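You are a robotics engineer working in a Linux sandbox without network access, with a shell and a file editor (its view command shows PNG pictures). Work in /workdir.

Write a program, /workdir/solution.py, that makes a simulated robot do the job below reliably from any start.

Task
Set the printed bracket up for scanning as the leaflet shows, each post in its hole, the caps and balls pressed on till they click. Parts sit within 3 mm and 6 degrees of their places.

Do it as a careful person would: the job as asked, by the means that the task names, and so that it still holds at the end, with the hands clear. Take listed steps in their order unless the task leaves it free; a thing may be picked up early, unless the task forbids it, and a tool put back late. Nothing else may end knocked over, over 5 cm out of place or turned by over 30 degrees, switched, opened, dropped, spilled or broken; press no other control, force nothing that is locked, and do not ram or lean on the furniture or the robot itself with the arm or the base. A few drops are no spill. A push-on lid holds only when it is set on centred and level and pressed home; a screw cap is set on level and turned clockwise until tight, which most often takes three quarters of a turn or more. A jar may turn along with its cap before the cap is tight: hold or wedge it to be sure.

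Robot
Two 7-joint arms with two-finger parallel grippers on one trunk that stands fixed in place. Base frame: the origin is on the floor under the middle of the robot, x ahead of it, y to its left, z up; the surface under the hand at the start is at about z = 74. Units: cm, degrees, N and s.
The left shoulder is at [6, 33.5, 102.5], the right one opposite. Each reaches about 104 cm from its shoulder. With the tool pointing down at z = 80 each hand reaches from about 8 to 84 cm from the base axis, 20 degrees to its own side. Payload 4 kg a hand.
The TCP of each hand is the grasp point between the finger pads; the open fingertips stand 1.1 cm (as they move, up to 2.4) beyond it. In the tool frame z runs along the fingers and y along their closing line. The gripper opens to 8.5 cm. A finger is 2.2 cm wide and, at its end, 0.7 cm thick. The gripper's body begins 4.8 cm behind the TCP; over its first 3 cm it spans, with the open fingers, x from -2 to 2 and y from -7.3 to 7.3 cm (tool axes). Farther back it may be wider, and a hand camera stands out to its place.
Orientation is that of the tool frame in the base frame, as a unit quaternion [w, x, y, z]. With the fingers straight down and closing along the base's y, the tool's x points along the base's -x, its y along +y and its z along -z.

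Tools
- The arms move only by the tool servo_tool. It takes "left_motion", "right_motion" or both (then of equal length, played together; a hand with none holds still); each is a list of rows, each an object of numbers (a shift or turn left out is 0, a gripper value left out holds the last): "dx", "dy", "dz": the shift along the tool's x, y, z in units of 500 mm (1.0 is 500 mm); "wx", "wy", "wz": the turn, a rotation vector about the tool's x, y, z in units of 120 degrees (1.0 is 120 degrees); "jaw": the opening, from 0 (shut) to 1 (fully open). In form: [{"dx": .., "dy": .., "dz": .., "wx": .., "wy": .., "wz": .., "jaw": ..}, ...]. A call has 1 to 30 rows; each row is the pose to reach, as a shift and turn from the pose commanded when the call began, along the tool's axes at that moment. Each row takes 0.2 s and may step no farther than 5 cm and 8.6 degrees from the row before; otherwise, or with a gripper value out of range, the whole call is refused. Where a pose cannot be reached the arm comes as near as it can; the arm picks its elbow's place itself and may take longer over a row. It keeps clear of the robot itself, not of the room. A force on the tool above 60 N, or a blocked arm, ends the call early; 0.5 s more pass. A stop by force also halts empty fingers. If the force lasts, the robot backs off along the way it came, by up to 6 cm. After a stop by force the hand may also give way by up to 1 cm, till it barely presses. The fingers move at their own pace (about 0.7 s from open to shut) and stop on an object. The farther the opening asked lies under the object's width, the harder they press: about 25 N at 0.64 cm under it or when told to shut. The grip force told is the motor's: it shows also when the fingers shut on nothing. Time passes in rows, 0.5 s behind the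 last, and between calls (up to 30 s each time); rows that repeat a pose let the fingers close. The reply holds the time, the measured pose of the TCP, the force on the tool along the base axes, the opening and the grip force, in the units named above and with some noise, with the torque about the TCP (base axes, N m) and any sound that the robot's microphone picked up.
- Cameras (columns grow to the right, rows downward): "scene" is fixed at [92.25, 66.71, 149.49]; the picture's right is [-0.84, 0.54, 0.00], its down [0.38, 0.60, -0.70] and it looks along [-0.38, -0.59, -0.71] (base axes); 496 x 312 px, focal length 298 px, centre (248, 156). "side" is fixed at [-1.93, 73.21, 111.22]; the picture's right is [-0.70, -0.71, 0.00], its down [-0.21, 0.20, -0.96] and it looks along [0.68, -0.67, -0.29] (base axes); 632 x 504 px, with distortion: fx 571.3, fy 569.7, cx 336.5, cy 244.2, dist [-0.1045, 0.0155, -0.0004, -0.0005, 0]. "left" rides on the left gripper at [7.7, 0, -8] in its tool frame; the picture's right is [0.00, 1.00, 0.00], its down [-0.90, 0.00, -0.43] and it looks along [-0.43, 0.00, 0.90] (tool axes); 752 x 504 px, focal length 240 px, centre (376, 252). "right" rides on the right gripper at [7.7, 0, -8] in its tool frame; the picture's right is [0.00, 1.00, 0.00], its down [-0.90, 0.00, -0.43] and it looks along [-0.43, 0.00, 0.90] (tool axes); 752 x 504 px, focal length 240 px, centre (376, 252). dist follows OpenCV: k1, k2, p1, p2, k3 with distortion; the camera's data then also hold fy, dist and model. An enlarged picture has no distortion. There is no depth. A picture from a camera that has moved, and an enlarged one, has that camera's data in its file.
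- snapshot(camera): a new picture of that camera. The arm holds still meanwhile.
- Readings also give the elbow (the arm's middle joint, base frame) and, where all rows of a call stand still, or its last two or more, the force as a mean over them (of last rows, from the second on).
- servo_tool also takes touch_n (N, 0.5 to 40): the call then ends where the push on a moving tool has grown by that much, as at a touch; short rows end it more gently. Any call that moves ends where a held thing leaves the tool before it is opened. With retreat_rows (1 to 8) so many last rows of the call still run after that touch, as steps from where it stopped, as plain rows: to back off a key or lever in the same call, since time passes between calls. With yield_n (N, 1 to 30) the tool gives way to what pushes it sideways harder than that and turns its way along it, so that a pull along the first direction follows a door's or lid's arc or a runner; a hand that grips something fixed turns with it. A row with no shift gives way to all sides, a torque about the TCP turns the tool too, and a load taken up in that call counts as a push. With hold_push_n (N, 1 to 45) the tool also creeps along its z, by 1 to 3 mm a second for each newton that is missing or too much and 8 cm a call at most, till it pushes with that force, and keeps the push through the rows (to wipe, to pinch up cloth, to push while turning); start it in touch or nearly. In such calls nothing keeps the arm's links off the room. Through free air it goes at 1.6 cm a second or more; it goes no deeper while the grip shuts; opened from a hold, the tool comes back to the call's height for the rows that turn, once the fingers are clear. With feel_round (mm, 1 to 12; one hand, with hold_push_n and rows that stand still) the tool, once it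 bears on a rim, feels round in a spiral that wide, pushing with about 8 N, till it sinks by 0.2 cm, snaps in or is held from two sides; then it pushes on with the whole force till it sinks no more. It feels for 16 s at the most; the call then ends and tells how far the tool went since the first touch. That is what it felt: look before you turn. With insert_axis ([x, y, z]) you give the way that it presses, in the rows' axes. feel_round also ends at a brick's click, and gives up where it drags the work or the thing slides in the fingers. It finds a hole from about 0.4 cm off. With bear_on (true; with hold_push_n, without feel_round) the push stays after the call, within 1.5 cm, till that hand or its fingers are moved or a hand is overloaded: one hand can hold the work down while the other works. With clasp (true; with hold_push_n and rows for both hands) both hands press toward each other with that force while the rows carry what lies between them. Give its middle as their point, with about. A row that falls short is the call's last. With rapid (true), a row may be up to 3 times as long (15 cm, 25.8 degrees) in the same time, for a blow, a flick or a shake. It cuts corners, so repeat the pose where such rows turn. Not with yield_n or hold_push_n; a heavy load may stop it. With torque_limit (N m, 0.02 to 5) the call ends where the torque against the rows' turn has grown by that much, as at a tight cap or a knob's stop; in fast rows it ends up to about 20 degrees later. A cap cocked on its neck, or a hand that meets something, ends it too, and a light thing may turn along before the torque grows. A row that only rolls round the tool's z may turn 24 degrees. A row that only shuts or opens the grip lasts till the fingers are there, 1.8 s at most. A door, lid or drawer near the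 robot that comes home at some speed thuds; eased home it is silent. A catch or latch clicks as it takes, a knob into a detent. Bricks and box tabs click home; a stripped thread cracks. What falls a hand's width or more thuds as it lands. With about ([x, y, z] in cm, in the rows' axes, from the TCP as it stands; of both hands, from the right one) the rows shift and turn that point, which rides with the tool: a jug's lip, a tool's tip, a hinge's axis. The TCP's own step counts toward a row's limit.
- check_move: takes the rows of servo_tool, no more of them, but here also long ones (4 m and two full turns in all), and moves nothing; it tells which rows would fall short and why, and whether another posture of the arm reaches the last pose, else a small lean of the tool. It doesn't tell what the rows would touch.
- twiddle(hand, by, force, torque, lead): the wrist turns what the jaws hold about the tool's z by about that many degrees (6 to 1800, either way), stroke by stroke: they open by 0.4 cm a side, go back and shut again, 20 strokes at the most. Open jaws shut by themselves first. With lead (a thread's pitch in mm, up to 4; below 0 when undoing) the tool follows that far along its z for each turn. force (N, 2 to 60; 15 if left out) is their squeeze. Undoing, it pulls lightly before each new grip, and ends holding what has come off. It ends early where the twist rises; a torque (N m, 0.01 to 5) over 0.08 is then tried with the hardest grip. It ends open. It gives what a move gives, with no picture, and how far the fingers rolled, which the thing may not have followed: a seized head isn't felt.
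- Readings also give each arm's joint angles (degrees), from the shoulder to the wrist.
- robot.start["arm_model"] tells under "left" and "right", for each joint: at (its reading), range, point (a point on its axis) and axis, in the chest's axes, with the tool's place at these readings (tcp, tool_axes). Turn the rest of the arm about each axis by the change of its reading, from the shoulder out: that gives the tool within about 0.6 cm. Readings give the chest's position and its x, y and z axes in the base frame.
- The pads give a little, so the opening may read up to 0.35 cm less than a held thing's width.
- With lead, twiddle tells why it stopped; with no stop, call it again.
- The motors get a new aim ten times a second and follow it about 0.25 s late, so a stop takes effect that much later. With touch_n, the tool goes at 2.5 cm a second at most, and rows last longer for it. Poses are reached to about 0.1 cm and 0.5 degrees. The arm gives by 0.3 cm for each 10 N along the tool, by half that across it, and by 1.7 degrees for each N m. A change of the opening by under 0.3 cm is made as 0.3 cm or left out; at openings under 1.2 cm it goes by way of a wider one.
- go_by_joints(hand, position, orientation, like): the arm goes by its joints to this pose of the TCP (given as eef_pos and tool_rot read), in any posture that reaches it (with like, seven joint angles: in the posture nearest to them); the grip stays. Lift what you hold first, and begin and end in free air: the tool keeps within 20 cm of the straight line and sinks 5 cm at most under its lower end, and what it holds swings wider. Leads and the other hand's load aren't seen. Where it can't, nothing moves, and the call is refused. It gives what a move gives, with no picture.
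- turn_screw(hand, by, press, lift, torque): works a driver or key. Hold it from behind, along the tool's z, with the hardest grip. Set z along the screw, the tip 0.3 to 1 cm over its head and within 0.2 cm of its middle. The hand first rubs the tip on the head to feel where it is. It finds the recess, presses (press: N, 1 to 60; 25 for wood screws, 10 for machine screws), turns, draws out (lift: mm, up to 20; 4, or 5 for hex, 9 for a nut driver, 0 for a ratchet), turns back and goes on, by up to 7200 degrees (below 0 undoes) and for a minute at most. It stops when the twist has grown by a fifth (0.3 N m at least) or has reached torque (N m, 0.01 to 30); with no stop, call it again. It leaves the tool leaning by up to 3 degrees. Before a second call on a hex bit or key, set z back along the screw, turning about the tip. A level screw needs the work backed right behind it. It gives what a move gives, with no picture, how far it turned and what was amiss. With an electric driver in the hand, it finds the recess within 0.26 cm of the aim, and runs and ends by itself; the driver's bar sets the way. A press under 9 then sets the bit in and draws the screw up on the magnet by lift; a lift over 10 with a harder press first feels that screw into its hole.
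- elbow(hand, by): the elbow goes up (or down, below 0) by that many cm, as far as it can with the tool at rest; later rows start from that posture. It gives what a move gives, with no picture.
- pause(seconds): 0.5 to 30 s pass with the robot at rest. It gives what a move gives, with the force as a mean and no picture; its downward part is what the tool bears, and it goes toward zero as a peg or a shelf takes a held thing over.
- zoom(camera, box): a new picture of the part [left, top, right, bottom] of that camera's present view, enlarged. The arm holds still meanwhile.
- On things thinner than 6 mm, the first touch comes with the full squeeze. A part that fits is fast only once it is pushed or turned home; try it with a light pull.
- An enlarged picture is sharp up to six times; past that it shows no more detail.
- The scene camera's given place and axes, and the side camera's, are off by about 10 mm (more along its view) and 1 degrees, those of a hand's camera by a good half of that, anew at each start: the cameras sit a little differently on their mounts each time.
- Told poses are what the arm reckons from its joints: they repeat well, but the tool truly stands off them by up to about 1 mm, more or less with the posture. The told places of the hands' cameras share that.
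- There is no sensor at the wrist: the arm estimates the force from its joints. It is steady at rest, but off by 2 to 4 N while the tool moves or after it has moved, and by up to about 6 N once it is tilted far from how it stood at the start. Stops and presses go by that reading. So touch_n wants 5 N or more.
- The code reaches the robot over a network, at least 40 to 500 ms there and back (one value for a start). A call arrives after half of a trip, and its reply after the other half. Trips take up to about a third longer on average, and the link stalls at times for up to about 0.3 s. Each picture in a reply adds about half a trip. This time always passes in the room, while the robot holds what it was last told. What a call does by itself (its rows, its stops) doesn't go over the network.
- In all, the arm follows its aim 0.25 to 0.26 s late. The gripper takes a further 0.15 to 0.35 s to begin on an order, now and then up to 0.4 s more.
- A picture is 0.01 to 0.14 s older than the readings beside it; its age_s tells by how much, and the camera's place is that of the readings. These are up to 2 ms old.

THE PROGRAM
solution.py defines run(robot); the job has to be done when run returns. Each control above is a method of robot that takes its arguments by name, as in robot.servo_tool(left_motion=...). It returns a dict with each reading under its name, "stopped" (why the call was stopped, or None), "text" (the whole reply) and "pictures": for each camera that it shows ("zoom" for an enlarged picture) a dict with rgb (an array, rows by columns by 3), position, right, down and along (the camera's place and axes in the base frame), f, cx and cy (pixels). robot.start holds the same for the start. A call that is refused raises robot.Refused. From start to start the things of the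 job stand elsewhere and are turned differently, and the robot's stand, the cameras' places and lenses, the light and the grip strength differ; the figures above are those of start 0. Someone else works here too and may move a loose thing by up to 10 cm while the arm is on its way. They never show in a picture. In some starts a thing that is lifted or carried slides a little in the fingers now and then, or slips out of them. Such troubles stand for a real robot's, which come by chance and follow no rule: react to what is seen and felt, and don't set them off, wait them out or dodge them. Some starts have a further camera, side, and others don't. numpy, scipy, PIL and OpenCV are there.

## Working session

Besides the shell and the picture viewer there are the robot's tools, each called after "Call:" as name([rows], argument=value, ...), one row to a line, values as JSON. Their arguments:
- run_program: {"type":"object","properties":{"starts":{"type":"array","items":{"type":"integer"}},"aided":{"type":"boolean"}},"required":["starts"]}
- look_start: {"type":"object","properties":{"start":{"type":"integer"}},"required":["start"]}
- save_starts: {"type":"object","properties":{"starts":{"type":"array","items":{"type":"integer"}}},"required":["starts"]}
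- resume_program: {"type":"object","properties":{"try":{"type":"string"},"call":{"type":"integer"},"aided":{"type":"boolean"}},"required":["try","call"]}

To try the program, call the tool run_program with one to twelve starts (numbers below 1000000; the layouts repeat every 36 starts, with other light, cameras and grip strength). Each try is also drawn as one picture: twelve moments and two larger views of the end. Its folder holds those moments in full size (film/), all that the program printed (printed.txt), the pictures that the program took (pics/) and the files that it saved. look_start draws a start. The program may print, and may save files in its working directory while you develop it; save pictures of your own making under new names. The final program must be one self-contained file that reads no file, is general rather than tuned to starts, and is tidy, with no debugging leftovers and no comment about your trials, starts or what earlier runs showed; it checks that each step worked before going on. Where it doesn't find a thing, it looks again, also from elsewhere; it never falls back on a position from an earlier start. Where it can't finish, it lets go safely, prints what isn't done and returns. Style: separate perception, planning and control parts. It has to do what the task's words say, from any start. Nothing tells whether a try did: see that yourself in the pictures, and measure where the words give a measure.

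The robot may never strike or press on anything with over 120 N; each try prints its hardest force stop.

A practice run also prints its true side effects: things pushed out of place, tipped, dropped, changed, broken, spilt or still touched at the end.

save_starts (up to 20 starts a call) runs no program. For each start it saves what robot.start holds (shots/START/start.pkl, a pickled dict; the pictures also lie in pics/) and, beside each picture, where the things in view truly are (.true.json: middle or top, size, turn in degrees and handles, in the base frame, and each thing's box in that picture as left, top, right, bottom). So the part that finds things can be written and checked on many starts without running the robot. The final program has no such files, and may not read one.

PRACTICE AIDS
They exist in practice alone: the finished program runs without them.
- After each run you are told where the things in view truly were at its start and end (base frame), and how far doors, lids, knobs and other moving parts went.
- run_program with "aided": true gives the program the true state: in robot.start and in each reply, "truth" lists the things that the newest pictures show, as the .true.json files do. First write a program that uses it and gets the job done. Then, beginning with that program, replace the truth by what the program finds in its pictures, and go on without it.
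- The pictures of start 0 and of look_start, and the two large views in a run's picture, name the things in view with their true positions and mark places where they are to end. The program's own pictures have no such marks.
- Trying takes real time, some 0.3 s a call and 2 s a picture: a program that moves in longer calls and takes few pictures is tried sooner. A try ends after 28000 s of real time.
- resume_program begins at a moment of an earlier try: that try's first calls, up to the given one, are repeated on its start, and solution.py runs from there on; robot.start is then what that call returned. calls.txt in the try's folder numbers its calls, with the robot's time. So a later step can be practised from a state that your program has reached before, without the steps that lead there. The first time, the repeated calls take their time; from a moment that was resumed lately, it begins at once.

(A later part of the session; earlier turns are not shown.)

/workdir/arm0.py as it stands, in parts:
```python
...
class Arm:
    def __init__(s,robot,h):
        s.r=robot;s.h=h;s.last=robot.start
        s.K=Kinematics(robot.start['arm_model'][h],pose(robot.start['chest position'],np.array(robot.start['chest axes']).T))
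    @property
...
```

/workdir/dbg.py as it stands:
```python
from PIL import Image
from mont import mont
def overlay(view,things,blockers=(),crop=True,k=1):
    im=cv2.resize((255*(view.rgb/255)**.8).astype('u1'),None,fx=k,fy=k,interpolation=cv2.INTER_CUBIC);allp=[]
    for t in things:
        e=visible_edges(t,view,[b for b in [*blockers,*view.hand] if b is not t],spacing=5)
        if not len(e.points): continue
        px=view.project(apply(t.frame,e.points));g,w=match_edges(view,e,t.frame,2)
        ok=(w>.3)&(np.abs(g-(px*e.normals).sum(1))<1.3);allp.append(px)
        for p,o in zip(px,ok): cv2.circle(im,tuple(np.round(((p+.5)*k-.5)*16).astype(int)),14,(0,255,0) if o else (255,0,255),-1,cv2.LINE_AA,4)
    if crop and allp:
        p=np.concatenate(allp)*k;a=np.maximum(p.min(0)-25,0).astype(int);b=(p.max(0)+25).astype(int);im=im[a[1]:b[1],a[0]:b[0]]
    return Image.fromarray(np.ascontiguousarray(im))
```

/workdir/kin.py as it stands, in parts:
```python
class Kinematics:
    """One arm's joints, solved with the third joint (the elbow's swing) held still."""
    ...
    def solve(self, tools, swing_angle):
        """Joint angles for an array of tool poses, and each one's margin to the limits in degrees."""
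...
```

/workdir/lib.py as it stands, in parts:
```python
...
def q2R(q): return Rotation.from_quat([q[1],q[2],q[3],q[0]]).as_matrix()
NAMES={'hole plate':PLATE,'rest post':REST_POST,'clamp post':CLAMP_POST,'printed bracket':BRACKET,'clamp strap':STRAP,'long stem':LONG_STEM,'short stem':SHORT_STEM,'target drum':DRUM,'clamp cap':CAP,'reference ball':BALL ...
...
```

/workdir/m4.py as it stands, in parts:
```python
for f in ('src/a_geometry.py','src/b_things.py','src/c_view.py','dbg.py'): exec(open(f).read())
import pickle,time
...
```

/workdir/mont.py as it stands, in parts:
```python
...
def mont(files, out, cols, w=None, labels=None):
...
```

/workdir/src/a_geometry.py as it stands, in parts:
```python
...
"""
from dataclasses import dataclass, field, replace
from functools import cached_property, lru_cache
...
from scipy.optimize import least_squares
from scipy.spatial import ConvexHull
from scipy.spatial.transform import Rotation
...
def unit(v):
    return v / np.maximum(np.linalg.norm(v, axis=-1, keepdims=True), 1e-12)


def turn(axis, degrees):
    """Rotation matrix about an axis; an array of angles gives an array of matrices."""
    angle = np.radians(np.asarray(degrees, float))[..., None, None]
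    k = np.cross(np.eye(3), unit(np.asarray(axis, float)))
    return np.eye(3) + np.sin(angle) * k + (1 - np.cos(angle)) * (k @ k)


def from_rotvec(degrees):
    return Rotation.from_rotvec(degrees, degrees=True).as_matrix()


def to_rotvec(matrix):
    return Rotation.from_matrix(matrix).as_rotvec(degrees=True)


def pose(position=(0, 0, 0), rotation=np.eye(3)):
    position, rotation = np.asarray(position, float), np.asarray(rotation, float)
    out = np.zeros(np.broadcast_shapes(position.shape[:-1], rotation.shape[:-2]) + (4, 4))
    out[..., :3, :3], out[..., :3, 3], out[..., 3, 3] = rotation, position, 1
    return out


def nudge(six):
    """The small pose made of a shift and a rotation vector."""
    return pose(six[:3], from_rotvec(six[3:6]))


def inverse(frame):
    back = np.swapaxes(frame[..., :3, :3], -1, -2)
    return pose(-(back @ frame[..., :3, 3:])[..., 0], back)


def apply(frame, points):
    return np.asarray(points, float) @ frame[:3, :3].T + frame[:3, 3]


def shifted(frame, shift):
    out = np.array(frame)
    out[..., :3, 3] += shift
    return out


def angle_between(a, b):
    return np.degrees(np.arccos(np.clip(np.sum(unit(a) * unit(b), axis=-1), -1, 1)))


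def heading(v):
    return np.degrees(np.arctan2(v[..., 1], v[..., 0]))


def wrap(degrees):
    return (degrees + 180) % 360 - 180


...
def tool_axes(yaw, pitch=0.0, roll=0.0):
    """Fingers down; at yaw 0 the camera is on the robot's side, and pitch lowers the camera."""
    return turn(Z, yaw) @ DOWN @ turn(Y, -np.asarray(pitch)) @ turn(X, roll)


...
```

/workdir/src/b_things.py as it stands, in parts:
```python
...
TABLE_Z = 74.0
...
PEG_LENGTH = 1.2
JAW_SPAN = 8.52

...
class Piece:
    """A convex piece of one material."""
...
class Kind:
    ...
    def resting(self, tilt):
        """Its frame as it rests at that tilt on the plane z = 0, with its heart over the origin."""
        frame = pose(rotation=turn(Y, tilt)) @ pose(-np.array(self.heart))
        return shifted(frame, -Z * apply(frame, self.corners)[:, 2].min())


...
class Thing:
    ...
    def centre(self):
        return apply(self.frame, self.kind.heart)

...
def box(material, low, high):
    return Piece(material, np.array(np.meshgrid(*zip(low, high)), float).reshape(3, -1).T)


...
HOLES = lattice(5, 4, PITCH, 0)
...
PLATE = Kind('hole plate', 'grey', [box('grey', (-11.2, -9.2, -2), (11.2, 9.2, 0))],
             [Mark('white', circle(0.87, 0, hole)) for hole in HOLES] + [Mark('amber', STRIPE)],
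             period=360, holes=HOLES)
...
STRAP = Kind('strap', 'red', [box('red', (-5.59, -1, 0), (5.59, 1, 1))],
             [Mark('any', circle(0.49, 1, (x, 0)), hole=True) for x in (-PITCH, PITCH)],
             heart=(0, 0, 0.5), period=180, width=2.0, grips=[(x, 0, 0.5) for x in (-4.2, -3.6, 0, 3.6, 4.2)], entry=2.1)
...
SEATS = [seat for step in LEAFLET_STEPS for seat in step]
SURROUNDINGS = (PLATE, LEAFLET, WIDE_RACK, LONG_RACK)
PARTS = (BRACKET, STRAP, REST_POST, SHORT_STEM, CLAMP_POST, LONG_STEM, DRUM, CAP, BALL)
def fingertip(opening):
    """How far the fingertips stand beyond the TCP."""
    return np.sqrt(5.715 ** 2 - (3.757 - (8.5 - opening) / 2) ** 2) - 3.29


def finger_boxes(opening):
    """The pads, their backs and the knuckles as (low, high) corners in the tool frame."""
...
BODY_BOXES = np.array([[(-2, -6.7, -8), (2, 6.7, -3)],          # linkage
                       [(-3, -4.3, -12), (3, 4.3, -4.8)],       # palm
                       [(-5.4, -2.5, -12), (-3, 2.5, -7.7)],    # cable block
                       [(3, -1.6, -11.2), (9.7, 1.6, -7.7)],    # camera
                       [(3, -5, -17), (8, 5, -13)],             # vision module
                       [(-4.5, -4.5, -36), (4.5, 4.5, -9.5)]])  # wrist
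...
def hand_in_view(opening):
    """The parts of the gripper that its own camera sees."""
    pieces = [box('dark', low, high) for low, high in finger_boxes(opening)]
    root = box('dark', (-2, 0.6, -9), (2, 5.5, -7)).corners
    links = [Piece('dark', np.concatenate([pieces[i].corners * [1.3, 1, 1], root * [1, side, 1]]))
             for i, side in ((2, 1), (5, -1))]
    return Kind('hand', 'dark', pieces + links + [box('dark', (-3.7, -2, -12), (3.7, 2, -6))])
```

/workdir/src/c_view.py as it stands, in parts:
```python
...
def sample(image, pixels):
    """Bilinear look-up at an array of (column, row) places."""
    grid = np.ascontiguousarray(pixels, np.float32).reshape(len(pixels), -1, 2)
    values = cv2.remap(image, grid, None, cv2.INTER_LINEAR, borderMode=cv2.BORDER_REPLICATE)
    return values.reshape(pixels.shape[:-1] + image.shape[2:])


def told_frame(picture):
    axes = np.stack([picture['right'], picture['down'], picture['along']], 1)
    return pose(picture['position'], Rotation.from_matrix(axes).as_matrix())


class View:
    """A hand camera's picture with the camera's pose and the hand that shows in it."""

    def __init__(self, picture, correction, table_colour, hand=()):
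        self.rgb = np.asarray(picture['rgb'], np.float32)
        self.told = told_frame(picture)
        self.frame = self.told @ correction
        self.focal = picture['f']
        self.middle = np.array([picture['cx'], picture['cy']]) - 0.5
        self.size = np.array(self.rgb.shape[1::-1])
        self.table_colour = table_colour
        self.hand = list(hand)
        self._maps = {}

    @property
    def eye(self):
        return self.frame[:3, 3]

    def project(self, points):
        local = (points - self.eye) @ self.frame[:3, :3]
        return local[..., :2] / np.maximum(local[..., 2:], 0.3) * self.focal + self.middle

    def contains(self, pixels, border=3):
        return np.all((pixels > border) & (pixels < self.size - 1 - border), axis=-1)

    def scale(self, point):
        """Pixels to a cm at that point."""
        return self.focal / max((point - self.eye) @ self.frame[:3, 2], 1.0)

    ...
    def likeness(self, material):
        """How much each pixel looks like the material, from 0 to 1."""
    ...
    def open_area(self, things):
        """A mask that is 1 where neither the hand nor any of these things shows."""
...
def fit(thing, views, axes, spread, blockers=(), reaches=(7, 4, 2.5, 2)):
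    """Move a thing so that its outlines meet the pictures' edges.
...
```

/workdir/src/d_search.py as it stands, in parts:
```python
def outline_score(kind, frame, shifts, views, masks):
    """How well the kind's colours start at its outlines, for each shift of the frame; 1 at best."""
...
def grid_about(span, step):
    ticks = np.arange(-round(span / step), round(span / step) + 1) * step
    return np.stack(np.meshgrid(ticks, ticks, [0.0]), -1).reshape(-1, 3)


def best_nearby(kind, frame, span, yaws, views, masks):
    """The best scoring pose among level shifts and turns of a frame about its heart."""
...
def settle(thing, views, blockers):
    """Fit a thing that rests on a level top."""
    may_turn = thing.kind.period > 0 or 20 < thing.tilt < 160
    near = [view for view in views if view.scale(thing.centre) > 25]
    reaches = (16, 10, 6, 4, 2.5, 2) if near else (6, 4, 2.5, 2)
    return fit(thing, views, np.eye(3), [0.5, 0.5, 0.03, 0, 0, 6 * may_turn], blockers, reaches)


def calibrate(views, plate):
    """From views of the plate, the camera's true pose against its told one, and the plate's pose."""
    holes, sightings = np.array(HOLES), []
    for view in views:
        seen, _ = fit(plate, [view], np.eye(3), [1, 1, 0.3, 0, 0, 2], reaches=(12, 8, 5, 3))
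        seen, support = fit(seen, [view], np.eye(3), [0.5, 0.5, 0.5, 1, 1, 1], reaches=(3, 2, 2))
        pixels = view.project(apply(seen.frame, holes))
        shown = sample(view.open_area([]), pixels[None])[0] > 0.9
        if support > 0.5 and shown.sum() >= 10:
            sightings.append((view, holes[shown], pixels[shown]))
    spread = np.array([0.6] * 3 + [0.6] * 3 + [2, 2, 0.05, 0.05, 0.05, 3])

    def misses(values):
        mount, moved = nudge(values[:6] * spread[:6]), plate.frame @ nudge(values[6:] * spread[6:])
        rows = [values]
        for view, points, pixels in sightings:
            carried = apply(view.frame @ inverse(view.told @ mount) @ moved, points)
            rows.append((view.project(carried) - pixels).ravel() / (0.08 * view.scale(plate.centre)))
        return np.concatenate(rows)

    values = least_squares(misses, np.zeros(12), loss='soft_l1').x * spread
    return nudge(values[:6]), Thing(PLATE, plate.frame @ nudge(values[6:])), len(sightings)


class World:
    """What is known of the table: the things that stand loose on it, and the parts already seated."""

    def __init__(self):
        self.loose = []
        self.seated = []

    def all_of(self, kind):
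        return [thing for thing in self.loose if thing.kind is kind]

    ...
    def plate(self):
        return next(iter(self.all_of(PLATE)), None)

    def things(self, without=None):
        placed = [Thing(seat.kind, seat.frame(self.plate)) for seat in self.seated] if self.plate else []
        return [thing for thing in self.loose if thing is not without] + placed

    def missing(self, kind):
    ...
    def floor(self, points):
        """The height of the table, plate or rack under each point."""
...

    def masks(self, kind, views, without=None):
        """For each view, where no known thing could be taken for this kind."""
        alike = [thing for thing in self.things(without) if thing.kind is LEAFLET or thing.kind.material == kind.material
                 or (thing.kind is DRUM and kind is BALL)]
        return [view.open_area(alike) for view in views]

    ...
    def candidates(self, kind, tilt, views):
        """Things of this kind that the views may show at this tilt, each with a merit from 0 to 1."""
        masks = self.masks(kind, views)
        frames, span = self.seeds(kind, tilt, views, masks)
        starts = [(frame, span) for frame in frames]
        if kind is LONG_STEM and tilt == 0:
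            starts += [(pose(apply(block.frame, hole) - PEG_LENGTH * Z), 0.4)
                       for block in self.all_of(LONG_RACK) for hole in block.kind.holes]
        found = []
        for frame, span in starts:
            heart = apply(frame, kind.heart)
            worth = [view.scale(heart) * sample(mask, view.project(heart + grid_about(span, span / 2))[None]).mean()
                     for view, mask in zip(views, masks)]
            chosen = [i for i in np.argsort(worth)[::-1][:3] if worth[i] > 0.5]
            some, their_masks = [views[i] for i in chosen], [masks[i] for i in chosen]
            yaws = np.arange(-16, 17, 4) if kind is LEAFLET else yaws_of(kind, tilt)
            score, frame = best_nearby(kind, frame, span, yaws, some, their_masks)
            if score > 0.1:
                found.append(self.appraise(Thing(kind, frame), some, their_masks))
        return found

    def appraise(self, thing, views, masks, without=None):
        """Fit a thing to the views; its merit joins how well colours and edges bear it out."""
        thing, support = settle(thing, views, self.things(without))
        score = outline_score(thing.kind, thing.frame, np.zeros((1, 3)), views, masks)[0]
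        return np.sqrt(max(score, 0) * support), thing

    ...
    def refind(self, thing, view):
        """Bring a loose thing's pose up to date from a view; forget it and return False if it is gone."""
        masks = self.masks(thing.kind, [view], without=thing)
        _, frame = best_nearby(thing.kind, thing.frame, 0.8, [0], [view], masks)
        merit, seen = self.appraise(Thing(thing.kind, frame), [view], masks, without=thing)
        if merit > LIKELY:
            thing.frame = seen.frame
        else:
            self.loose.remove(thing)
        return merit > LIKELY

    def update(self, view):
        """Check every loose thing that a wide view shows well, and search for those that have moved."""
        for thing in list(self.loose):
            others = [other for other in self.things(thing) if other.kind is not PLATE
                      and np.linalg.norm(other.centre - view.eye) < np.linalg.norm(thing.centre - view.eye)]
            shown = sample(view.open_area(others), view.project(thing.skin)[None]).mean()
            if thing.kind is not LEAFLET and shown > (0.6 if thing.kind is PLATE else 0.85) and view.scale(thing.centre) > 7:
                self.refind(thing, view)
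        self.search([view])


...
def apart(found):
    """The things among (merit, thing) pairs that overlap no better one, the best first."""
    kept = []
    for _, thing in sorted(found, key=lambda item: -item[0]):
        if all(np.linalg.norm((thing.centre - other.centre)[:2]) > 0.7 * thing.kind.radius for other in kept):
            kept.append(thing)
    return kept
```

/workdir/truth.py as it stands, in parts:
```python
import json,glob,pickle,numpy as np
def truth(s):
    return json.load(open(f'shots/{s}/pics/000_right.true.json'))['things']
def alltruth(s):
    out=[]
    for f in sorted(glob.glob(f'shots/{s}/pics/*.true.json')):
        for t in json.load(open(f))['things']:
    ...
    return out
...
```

View /workdir/v/a.png

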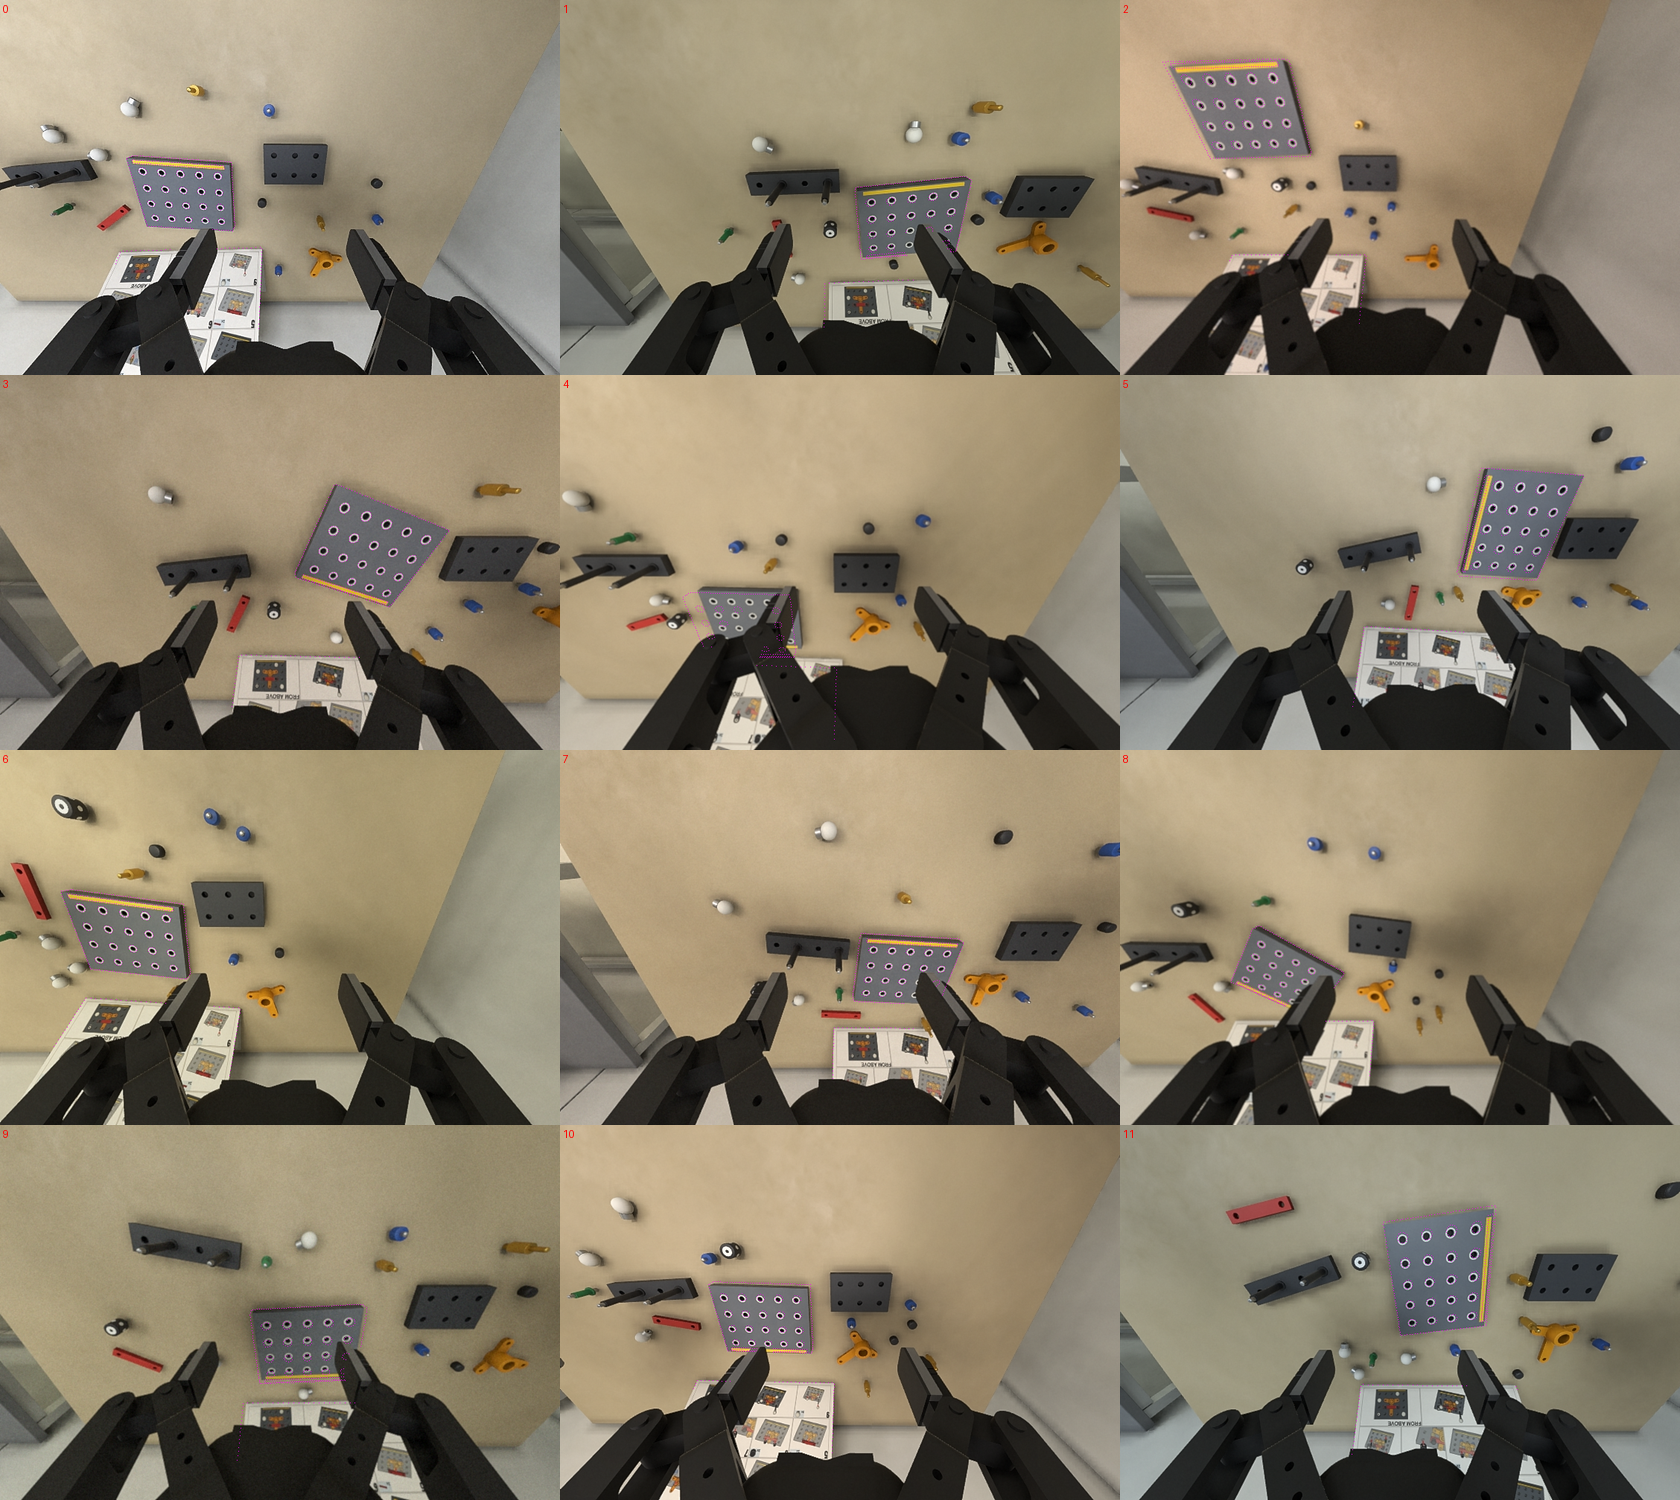

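```bash
cd /workdir; cat > /tmp/t.py <<'E'
exec(open('lib.py').read())
M=[];ims=[]
for s in range(36):
    st=pickle.load(open(f'shots/{s}/start.pkl','rb'))
    for h in ('left','right'):
        T=pose(st[h+'_eef_pos'],q2R(st[h+'_tool_rot']));p=st['pictures'][h]
        m=inverse(T)@told_frame(p);M.append([*m[:3,3],*to_rotvec(m[:3,:3]),p['f'],p['cx'],p['cy']])
        if (s,h) in ((4,'left'),(9,'right')):
            v=View(p,np.eye(4),np.ones(3)*150,[Thing(hand_in_view(8.5),T)])
            im=v.rgb.copy();im[...,0]+=(1-v.open_area([]))*70;ims.append(Image.fromarray(np.clip(im,0,255).astype('u1'))) 
M=np.array(M);np.set_printoptions(precision=3);print(M.mean(0),M.std(0));print(M[:10]);print({k:v for k,v in p.items() if k!='rgb'});print(st['arm_model']['left']['range'])
mont(ims,'v/a.png',2)
E
python /tmp/t.py
```

```text
[  7.674  -0.014  -7.896 -19.988 -19.99   88.376 240.4   376.    252.   ] [0.078 0.079 0.088 0.069 0.063 0.057 0.    0.    0.   ]
[[  7.72    0.085  -7.96  -19.894 -19.981  88.316 240.4   376.    252.   ]
 [  7.71    0.11   -7.9   -19.87  -19.97   88.251 240.4   376.    252.   ]
 [  7.6     0.075  -7.93  -20.064 -20.029  88.438 240.4   376.    252.   ]
 [  7.56    0.075  -7.88  -19.991 -20.055  88.492 240.4   376.    252.   ]
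 [  7.636  -0.07   -7.965 -19.945 -19.997  88.391 240.4   376.    252.   ]
 [  7.644  -0.1    -7.915 -19.923 -19.97   88.367 240.4   376.    252.   ]
 [  7.64   -0.13   -7.93  -20.021 -20.016  88.4   240.4   376.    252.   ]
 [  7.654  -0.144  -7.876 -19.926 -20.037  88.34  240.4   376.    252.   ]
 [  7.475   0.055  -7.355 -20.068 -20.092  88.43  240.4   376.    252.   ]
 [  7.744   0.041  -7.905 -19.955 -20.055  88.446 240.4   376.    252.   ]]
{'position': array([ 42.52, -21.16, 107.42]), 'right': array([-0.001,  1.   , -0.002]), 'down': array([0.901, 0.002, 0.434]), 'along': array([ 0.434, -0.001, -0.901]), 'f': 240.4, 'cx': 376.0, 'cy': 252.0, 'age_s': 0.019}
[[-175.0, 175.0], [-126.0, 126.0], [-175.0, 175.0], [2.0, 145.0], [-175.0, 175.0], [-117.0, 117.0], [-175.0, 175.0]]
```

View /workdir/v/a.png

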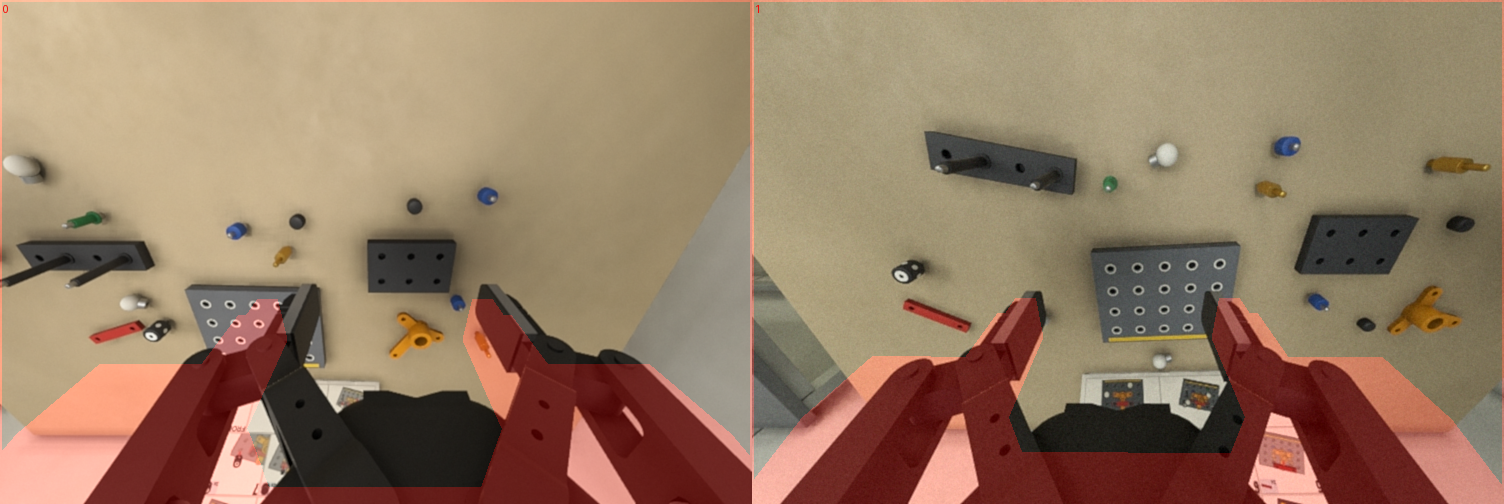

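```bash
cd /workdir; python - <<'E'
s=open('src/c_view.py').read()
a=s.index('def told_frame');b=s.index('    def project(')
s=s[:a]+'''class View:
    """A hand camera's picture, with the tool's pose and the camera's mount on the tool."""

    def __init__(self, picture, tool, opening, mount, table_colour):
        self.rgb = np.asarray(picture['rgb'], np.float32)
        self.focal = picture['f']
        self.middle = np.array([picture['cx'], picture['cy']]) - 0.5
        self.size = np.array(self.rgb.shape[1::-1])
        self.tool = tool
        self.frame = tool @ mount
        self.hand = [Thing(hand_in_view(round(opening, 1)), tool)]
        self.table_colour = table_colour
        self._maps = {}

    @property
    def eye(self):
        return self.frame[:3, 3]

'''+s[b:]
open('src/c_view.py','w').write(s)
s=open('src/b_things.py').read()
s=s.replace("links = [Piece('dark', np.concatenate([pieces[i].corners * [1.3, 1, 1], root * [1, side, 1]]))","links = [Piece('dark', np.concatenate([pieces[i].corners, root * [1, side, 1]]))")
open('src/b_things.py','w').write(s)
s=open('src/d_search.py').read()
a=s.index('def calibrate');b=s.index('class World')
s=s[:a]+'''def face_stripe(plate, views):
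    """The plate, turned round if its stripe shows on the other side."""
    def stripe_seen(frame):
        band = [[(x, y, 0) for x in np.linspace(-9, 9, 19)] for y in np.linspace(-9.7, -7.3, 9)]
        return sum(sample(view.likeness('amber') * view.open_area([]), view.project(apply(frame, band))).max(0).sum()
                   for view in views)
    return Thing(PLATE, max(plate.frame, plate.frame @ pose(rotation=turn(Z, 180)), key=stripe_seen))


def sight_holes(view, plate):
    """The plate's holes that a view shows and their places in the picture, found with a rough camera pose."""
    mask = view.open_area([])
    _, frame = best_nearby(PLATE, plate.frame, 2.8, (-3, 0, 3), [view], [mask])
    seen, _ = fit(Thing(PLATE, frame), [view], np.eye(3), [1, 1, 1, 0, 0, 2], reaches=(10, 7, 5, 3))
    seen, support = fit(seen, [view], np.eye(3), [0.5, 0.5, 0.5, 1, 1, 1], reaches=(3, 2, 2))
    pixels = view.project(apply(seen.frame, HOLES))
    shown = (sample(mask, pixels[None])[0] > 0.9) & (support > 0.5)
    return np.array(HOLES)[shown], pixels[shown]


def calibrate(views, plate):
    """From one hand's views of the plate: the camera's true mount and the plate, or None if too few show it."""
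    sightings = [(view, *sight_holes(view, plate)) for view in views]
    sightings = [item for item in sightings if len(item[1]) >= 10]
    if len(sightings) < 3:
        return None
    rough = inverse(views[0].tool) @ views[0].frame
    spread = np.array([0.8] * 3 + [0.8] * 3 + [2, 2, 0.03, 0.05, 0.05, 3])

    def unpack(values):
        return rough @ nudge(values[:6] * spread[:6]), plate.frame @ nudge(values[6:] * spread[6:])

    def misses(values):
        mount, frame = unpack(values)
        rows = [values]
        for view, holes, pixels in sightings:
            as_seen = apply(view.frame @ inverse(view.tool @ mount) @ frame, holes)
            rows.append((view.project(as_seen) - pixels).ravel() / (0.1 * view.scale(plate.centre)))
        return np.concatenate(rows)

    mount, frame = unpack(least_squares(misses, np.zeros(12), loss='soft_l1').x)
    return mount, Thing(PLATE, frame)


'''+s[b:]
s=s.replace('''                found.append(self.appraise(Thing(kind, frame), some, their_masks))
''','''                thing = face_stripe(Thing(kind, frame), some) if kind is PLATE else Thing(kind, frame)
                found.append(self.appraise(thing, some, their_masks))
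''')
s+='''

def find_in_hand(held, view, blockers):
    """Fit a held part, which may have slid or turned in the plane of the pads; None if it doesn't show."""
    kind, axes = held.kind, view.tool[:3, :3]
    pivot = apply(view.tool, (0, 0, fingertip(kind.width) - 1.1))
    shifts = grid_about(1.5, 0.15)[:, [0, 2, 1]] @ axes.T
    mask = view.open_area([])
    starts = []
    for angle in range(-24, 25, 6):
        turned = pose(pivot, turn(axes[:, 1], angle)) @ shifted(held.frame, -pivot)
        scores = outline_score(kind, turned, shifts, [view], [mask]) - 0.03 * np.linalg.norm(shifts, axis=1)
        starts.append((scores.max() - 0.002 * abs(angle), shifted(turned, shifts[scores.argmax()])))
    slid = max(starts, key=lambda item: item[0])[1]
    fits = [fit(Thing(kind, frame), [view], axes, spread, blockers, reaches=(20, 14, 9, 6, 4, 2.5, 2))
            for frame, spread in ((held.frame, [0.1, 0.1, 0.1, 1, 2, 2]), (slid, [0.3, 0.1, 0.3, 1, 6, 3]))]
    thing, support = fits[1] if fits[1][1] > fits[0][1] + 0.05 else fits[0]
    return thing if support > 0.3 else None


def find_plate_nearby(plate, view, blockers):
    """Fit the plate in a close view; None if it is not about where it was."""
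    seen, support = fit(plate, [view], np.eye(3), [0.3, 0.3, 0.1, 0.1, 0.1, 0.5], blockers, reaches=(20, 12, 7, 4, 2.5, 2))
    return seen if support > 0.45 else None
'''
open('src/d_search.py','w').write(s)
E
(printf '\n\n# =============================================================================\n# Planning\n# =============================================================================\n\n'; cat kin.py; cat <<'E'


PITCHES = (0, 10, -10, 20, -20, 30, -30, 38, -38, 45, -45, 52, -52)
HAND_BOUNDS = np.array([(15.0, -72.0, TABLE_Z + 0.1), (100.0, 74.0, 200.0)])
RELEASE_SPARE = 0.9
SWEEP = np.array([0, 1.5, 3, 5.5, 9])[:, None] * Z


def hand_boxes(opening):
    """The hand as boxes; its body is given more room than the fingers."""
    return np.concatenate([finger_boxes(opening), BODY_BOXES + np.array([-0.5, 0.5])[:, None]])


def box_corners(boxes):
    return np.concatenate([box('', low, high).corners for low, high in boxes])


def clearance(tools, boxes, points, enough=2.0):
    """How near the boxes come to the points at any of these poses; 0 if they leave the room over the table."""
    corners, least = box_corners(boxes), enough
    low, high = corners.min(0) - enough, corners.max(0) + enough
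    for tool in tools:
        placed = apply(tool, corners)
        if np.any(placed < HAND_BOUNDS[0]) or np.any(placed > HAND_BOUNDS[1]):
            return 0.0
        local = apply(inverse(tool), points)
        local = local[np.all((local > low) & (local < high), axis=1), None]
        gaps = np.maximum(np.maximum(boxes[:, 0] - local, local - boxes[:, 1]), 0)
        least = np.linalg.norm(gaps, axis=2).min(initial=least)
    return least


def obstacle_points(things):
    return np.concatenate([thing.skin for thing in things])


def grasps(thing, floor):
    """Tool poses from which the fingers can close on the thing."""
    kind = thing.kind
    standing = abs(thing.frame[2, 2]) > 0.9
    if standing and kind is not STRAP:
        yaws = np.arange(0, 360, 15)
    else:
        yaws = heading(thing.frame[:3, 0 if standing else 2]) + np.array([0, 180])
    tip = fingertip(kind.width)
    tip_corners = np.array([(-1.1, 0, tip), (1.1, 0, tip)])
    tools = []
    for axes in tool_axes(*np.meshgrid(yaws, PITCHES)).reshape(-1, 3, 3):
        for grip in kind.grips:
            tool = pose(apply(thing.frame, grip) - (tip - 1.1) * axes[:, 2], axes)
            lowest = apply(inverse(thing.frame) @ tool, tip_corners)[:, 2].min()
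            tool = shifted(tool, max(kind.finger_floor - lowest, 0) * thing.frame[:3, 2])
            tools.append(shifted(tool, max(floor + 0.28 - apply(tool, tip_corners)[:, 2].min(), 0) * Z))
    return np.array(tools)


def alike_frames(kind, frame):
    """The frames in which a part stands just as it does in this one."""
    return frame @ pose(rotation=turn(Z, np.arange(0, 360, kind.period or 15)))


@dataclass
class Transfer:
    """How one hand takes a thing to a goal."""
    side: str
    grasp: np.ndarray
    opening: float
    cost: float


class Planner:
    """Chooses hands, grasps and paths that the arms can reach without touching anything."""

    def __init__(self, start):
        chest = pose(start['chest position'], np.array(start['chest axes']).T)
        self.arms = {side: Kinematics(start['arm_model'][side], chest) for side in SIDES}

    def pose_costs(self, side, tools):
        """Lower for poses that are upright and well within the joints' ranges; infinite out of reach."""
        margin = np.minimum(self.arms[side].solve(tools, 0)[1], self.arms[side].solve(shifted(tools, 8 * Z), 0)[1])
        across = np.maximum(-SIDES[side] * tools[:, 1, 3] - 15, 0)
        cost = (angle_between(tools[:, :3, 2], -Z) / 30) ** 2 + (np.maximum(35 - margin, 0) / 20) ** 2 + across / 8
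        return np.where((margin > 8) & (across < 18), cost, np.inf)

    @staticmethod
    def crowding(tool, opening, points):
        """Lower where the hand has more room on its way straight down to the pose; infinite if it has none."""
        room = clearance(shifted(np.tile(tool, (len(SWEEP), 1, 1)), SWEEP), hand_boxes(opening), points, 1.2)
        return 3 * (1.2 - room) ** 2 if room > 0.2 else np.inf

    def placing(self, side, kind, in_hand, goals, points, bound=np.inf):
        """The cost and the index of the best among the goal frames for a part held like this."""
        tools = goals @ inverse(in_hand)
        costs, best = self.pose_costs(side, tools), (bound, None)
        for i in np.argsort(costs):
            if costs[i] >= best[0]:
                break
            cost = costs[i] + self.crowding(tools[i], kind.width + RELEASE_SPARE, points)
            if cost < best[0]:
                best = (cost, i)
        return best

    def transfer(self, thing, goals, world, sides=None):
        """The best way to take a thing to one of the goal frames in one go, or None."""
        kind = thing.kind
        points = obstacle_points(world.things(without=thing))
        tools = grasps(thing, world.floor(thing.centre[None])[0])
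        best, bound = None, np.inf
        for side in sides or SIDES:
            costs = self.pose_costs(side, tools)
            for i in np.argsort(costs):
                if costs[i] >= bound:
                    break
                place_cost, goal = self.placing(side, kind, inverse(tools[i]) @ thing.frame, goals, points, bound - costs[i])
                for spare, penalty in ((1.8, 0.0), (0.9, 1.0)) if goal is not None else ():
                    cost = costs[i] + place_cost + penalty + self.crowding(tools[i], kind.width + spare, points)
                    if cost < bound:
                        best, bound = Transfer(side, tools[i], kind.width + spare, cost), cost
        return best

    @staticmethod
    def free_spots(kind, points):
        """Places on the table in front of the robot with room round them, the best first."""
        spots = np.stack(np.meshgrid(np.arange(36, 67, 3.0), np.arange(-42, 43, 3.0)), -1).reshape(-1, 2)
        room = KDTree(points[:, :2]).query(spots)[0] - kind.radius
        cost = (np.maximum(9 - room, 0) ** 2 + np.abs(spots[:, 1]) + 0.5 * np.abs(spots[:, 0] - 50))
        return [(*spots[i], TABLE_Z) for i in np.argsort(cost) if room[i] > 1.5]

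    def staging(self, thing, goals, world):
        """Frames on the table from which the thing can go on to the goals, and the way there; or None."""
        kind = thing.kind
        others = world.without(thing)
        tried = []
        for spot in self.free_spots(kind, obstacle_points(others.things())):
            if len(tried) < 8 and all(np.linalg.norm(np.subtract(spot, old)) > 10 for old in tried):
                tried.append(spot)
                for tilt in kind.tilts[:2]:
                    frames = pose(spot, turn(Z, np.arange(0, 360, 30 if tilt or kind.period else 360))) @ kind.resting(tilt)
                    onward = [self.transfer(Thing(kind, frame), goals, others) for frame in frames]
                    good = [alike_frames(kind, frame) for frame, way in zip(frames, onward) if way and way.cost < 6]
                    way = self.transfer(thing, np.concatenate(good), world) if good else None
                    if way:
                        return np.concatenate(good), way
        return None

    def route(self, side, start, goal, swing_angle, boxes, points):
        """Poses up, across and down from start to goal that the arm can follow, or None."""
        arm = self.arms[side]
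        for lift in (0, 2.5, 5, 8, 12, 16, 21):
            height = max(start[2, 3], goal[2, 3]) + lift
            first, last = at_height(start, height), at_height(goal, height)
            middle = (first[:3, 3] + last[:3, 3]) / 2
            outward = (middle - arm.shoulder) * [1, 1, 0]
            inner = middle - unit(outward) * max(np.linalg.norm(outward) - 48, 0)
            for stops in ([], [pose(inner, first[:3, :3]), pose(inner, last[:3, :3])]):
                for winding in (0, -360, 360):
                    corners = [first, *stops, last]
                    across = np.concatenate([blend(a, b, winding * (i == len(stops) // 2))
                                             for i, (a, b) in enumerate(zip(corners, corners[1:]))])
                    joints, margin = arm.solve(np.concatenate([[first], across]), swing_angle)
                    if margin[1:].min() > min(3, margin[0]) - 0.1 > -50 and np.abs(np.diff(joints, axis=0)).max() < 45:
                        if clearance(across, boxes, points) > 1.3:
                            return np.concatenate([blend(start, first), across, blend(last, goal)])
                        break
        return None


def at_height(frame, height):
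    return shifted(frame, (height - frame[2, 3]) * Z)


def blend(start, goal, winding=0, step=3.0):
    """Poses from start to goal that ease in and out; the turn about the vertical is made by itself."""
    yaw, last_yaw = heading(start[:3, 1]), heading(goal[:3, 1])
    spin = wrap(last_yaw - yaw) + winding
    lean = turn(Z, -yaw) @ start[:3, :3]
    tip = to_rotvec(lean.T @ turn(Z, -last_yaw) @ goal[:3, :3])
    shift = goal[:3, 3] - start[:3, 3]
    count = int(max(np.linalg.norm(shift) / step, np.hypot(spin, np.linalg.norm(tip)) / 5.2)) + 1
    share = np.arange(1, count + 1) / count
    share = (share ** 2 * (3 - 2 * share))[:, None]
    return pose(start[:3, 3] + share * shift, turn(Z, yaw + spin * share[:, 0]) @ lean @ from_rotvec(share * tip))
E
) > src/e_plan.py
sed -i 's/from scipy.spatial import ConvexHull/from scipy.spatial import ConvexHull, KDTree/; s/from dataclasses import dataclass, field, replace/from dataclasses import dataclass, field/' src/a_geometry.py
sed -i "s/^JAW_SPAN = 8.52/JAW_SPAN = 8.52\nSIDES = {'left': 1, 'right': -1}/" src/b_things.py
python - <<'E'
s=open('/workdir/src/d_search.py').read()
s=s.replace('''    def __init__(self):
        self.loose = []
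        self.seated = []
''','''    def __init__(self, loose=(), seated=()):
        self.loose = list(loose)
        self.seated = list(seated)

    def without(self, thing):
        return World([other for other in self.loose if other is not thing], self.seated)
''')
s=s.replace('''    def things(self, without=None):
        placed = [Thing(seat.kind, seat.frame(self.plate)) for seat in self.seated] if self.plate else []
        return [thing for thing in self.loose if thing is not without] + placed
''','''    def things(self):
        return self.loose + [Thing(seat.kind, seat.frame(self.plate)) for seat in self.seated if self.plate]
''')
s=s.replace("def masks(self, kind, views, without=None):","def masks(self, kind, views):").replace("alike = [thing for thing in self.things(without) if","alike = [thing for thing in self.things() if")
s=s.replace("def appraise(self, thing, views, masks, without=None):","def appraise(self, thing, views, masks):").replace("settle(thing, views, self.things(without))","settle(thing, views, self.things())")
s=s.replace('''        masks = self.masks(thing.kind, [view], without=thing)
''','''        others = self.without(thing)
        masks = others.masks(thing.kind, [view])
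''').replace("self.appraise(Thing(thing.kind, frame), [view], masks, without=thing)","others.appraise(Thing(thing.kind, frame), [view], masks)").replace("for other in self.things(thing) if other.kind is not PLATE","for other in self.things() if other.kind is not PLATE")
open('/workdir/src/d_search.py','w').write(s)
s=open('/workdir/src/e_plan.py').read()
s=s.replace("world.things(without=thing)","world.without(thing).things()")
open('/workdir/src/e_plan.py','w').write(s)
E
cat > /tmp/t.py <<'E'
exec(open('lib.py').read())
def truth_world(s):
    st=pickle.load(open(f'shots/{s}/start.pkl','rb'));vs=[]
    for h in ('left','right'):
        T=pose(st[h+'_eef_pos'],q2R(st[h+'_tool_rot']));p=st['pictures'][h]
        ax=np.stack([p['right'],p['down'],p['along']],1)
        vs.append(View(p,T,8.5,inverse(T)@pose(p['position'],Rotation.from_matrix(ax).as_matrix()),np.median(p['rgb'][100:290,200:550].reshape(-1,3),0)))
    w=World()
    for t in alltruth(s):
        k=NAMES[t['name']];R=turn(Z,t['yaw'])
        if t['tilt']>20: R=R@turn(Y,-t['tilt'])
        c=k.corners;w.loose.append(Thing(k,pose(t['centre'],R)@pose(-(c.min(0)+c.max(0))/2)))
    for k in SURROUNDINGS[1:]: w.loose+=apart([x for v in vs for x in w.candidates(k,0,[v])])[:1]
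    return st,w
W={}
for s in range(36):
    st,w=truth_world(s);W[s]=({k:v for k,v in st.items() if k!='pictures'},[(t.kind.name,t.frame) for t in w.loose])
pickle.dump(W,open('worlds.pkl','wb'))
E
time python /tmp/t.py
cat > tplan.py <<'E'
exec(open('lib.py').read())
KINDS={k.name:k for k in SURROUNDINGS+PARTS}
W=pickle.load(open('worlds.pkl','rb'))
for s in map(int,sys.argv[1:]):
    st,l=W[s];w=World([Thing(KINDS[n],f) for n,f in l]);P=Planner(st);out=[];t0=time.time()
    for seat in SEATS:
        goals=alike_frames(seat.kind,seat.frame(w.plate));ws=[(P.transfer(t,goals,w),t) for t in w.all_of(seat.kind)]
        if not ws: out.append('-');continue
        ok=[x for x in ws if x[0]]
        if ok:
            way,t=min(ok,key=lambda x:x[0].cost);out.append(f"{way.side[0]}{way.cost:.1f}/{angle_between(way.grasp[:3,2],-Z):.0f}")
        else:
            t=ws[0][1];r=P.staging(t,goals,w);out.append(f"[{seat.kind.name} {t.centre[:2].round()} {'STAGE %s%.1f'%(r[1].side[0],r[1].cost) if r else 'FAIL'}]")
        w.loose.remove(t);w.seated.append(seat)
    print(s,round(time.time()-t0),' '.join(out),flush=True)
E
export OMP_NUM_THREADS=1 OPENBLAS_NUM_THREADS=1; timeout 280 python tplan.py 0 1 2 3 & timeout 280 python tplan.py 4 5 8 17; wait
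```

```text
4 61 l2.4/20 l1.6/10 l1.6/10 r1.7/10 l1.5/10 l0.5/10 r1.2/10 r1.7/10 l1.3/10 r2.1/10 l2.4/20 l0.2/10 r0.0/0 l4.4/38 r4.6/38 -
0 82 l1.4/10 l1.7/10 l3.5/30 l1.5/10 r1.6/10 l0.9/20 r0.8/0 l1.1/0 l1.1/10 r1.3/10 r0.4/0 r0.0/0 r0.5/10 r3.2/38 r3.4/30 -
5 88 l1.5/10 l1.7/10 l1.6/10 l1.6/10 l1.6/10 l0.0/0 r0.8/10 r1.2/10 l1.8/10 r1.3/0 r0.4/0 r0.0/0 r0.0/0 r3.2/38 r3.5/30 -
1 85 l1.4/10 l1.8/10 r1.5/10 r1.6/10 l2.2/20 l0.2/10 r0.8/0 r1.1/10 r1.7/20 r1.4/0 r0.4/0 r0.0/0 r0.2/10 r3.4/38 r3.9/20 -
2 83 l1.5/10 l1.6/10 l1.6/10 r1.7/10 l1.5/10 l1.1/20 r0.8/0 l1.0/0 l1.1/10 l1.3/10 r0.8/10 r0.0/0 l0.3/10 r3.4/45 l4.3/45 -
real	0m46.789s
user	0m45.020s
sys	0m0.634s
```

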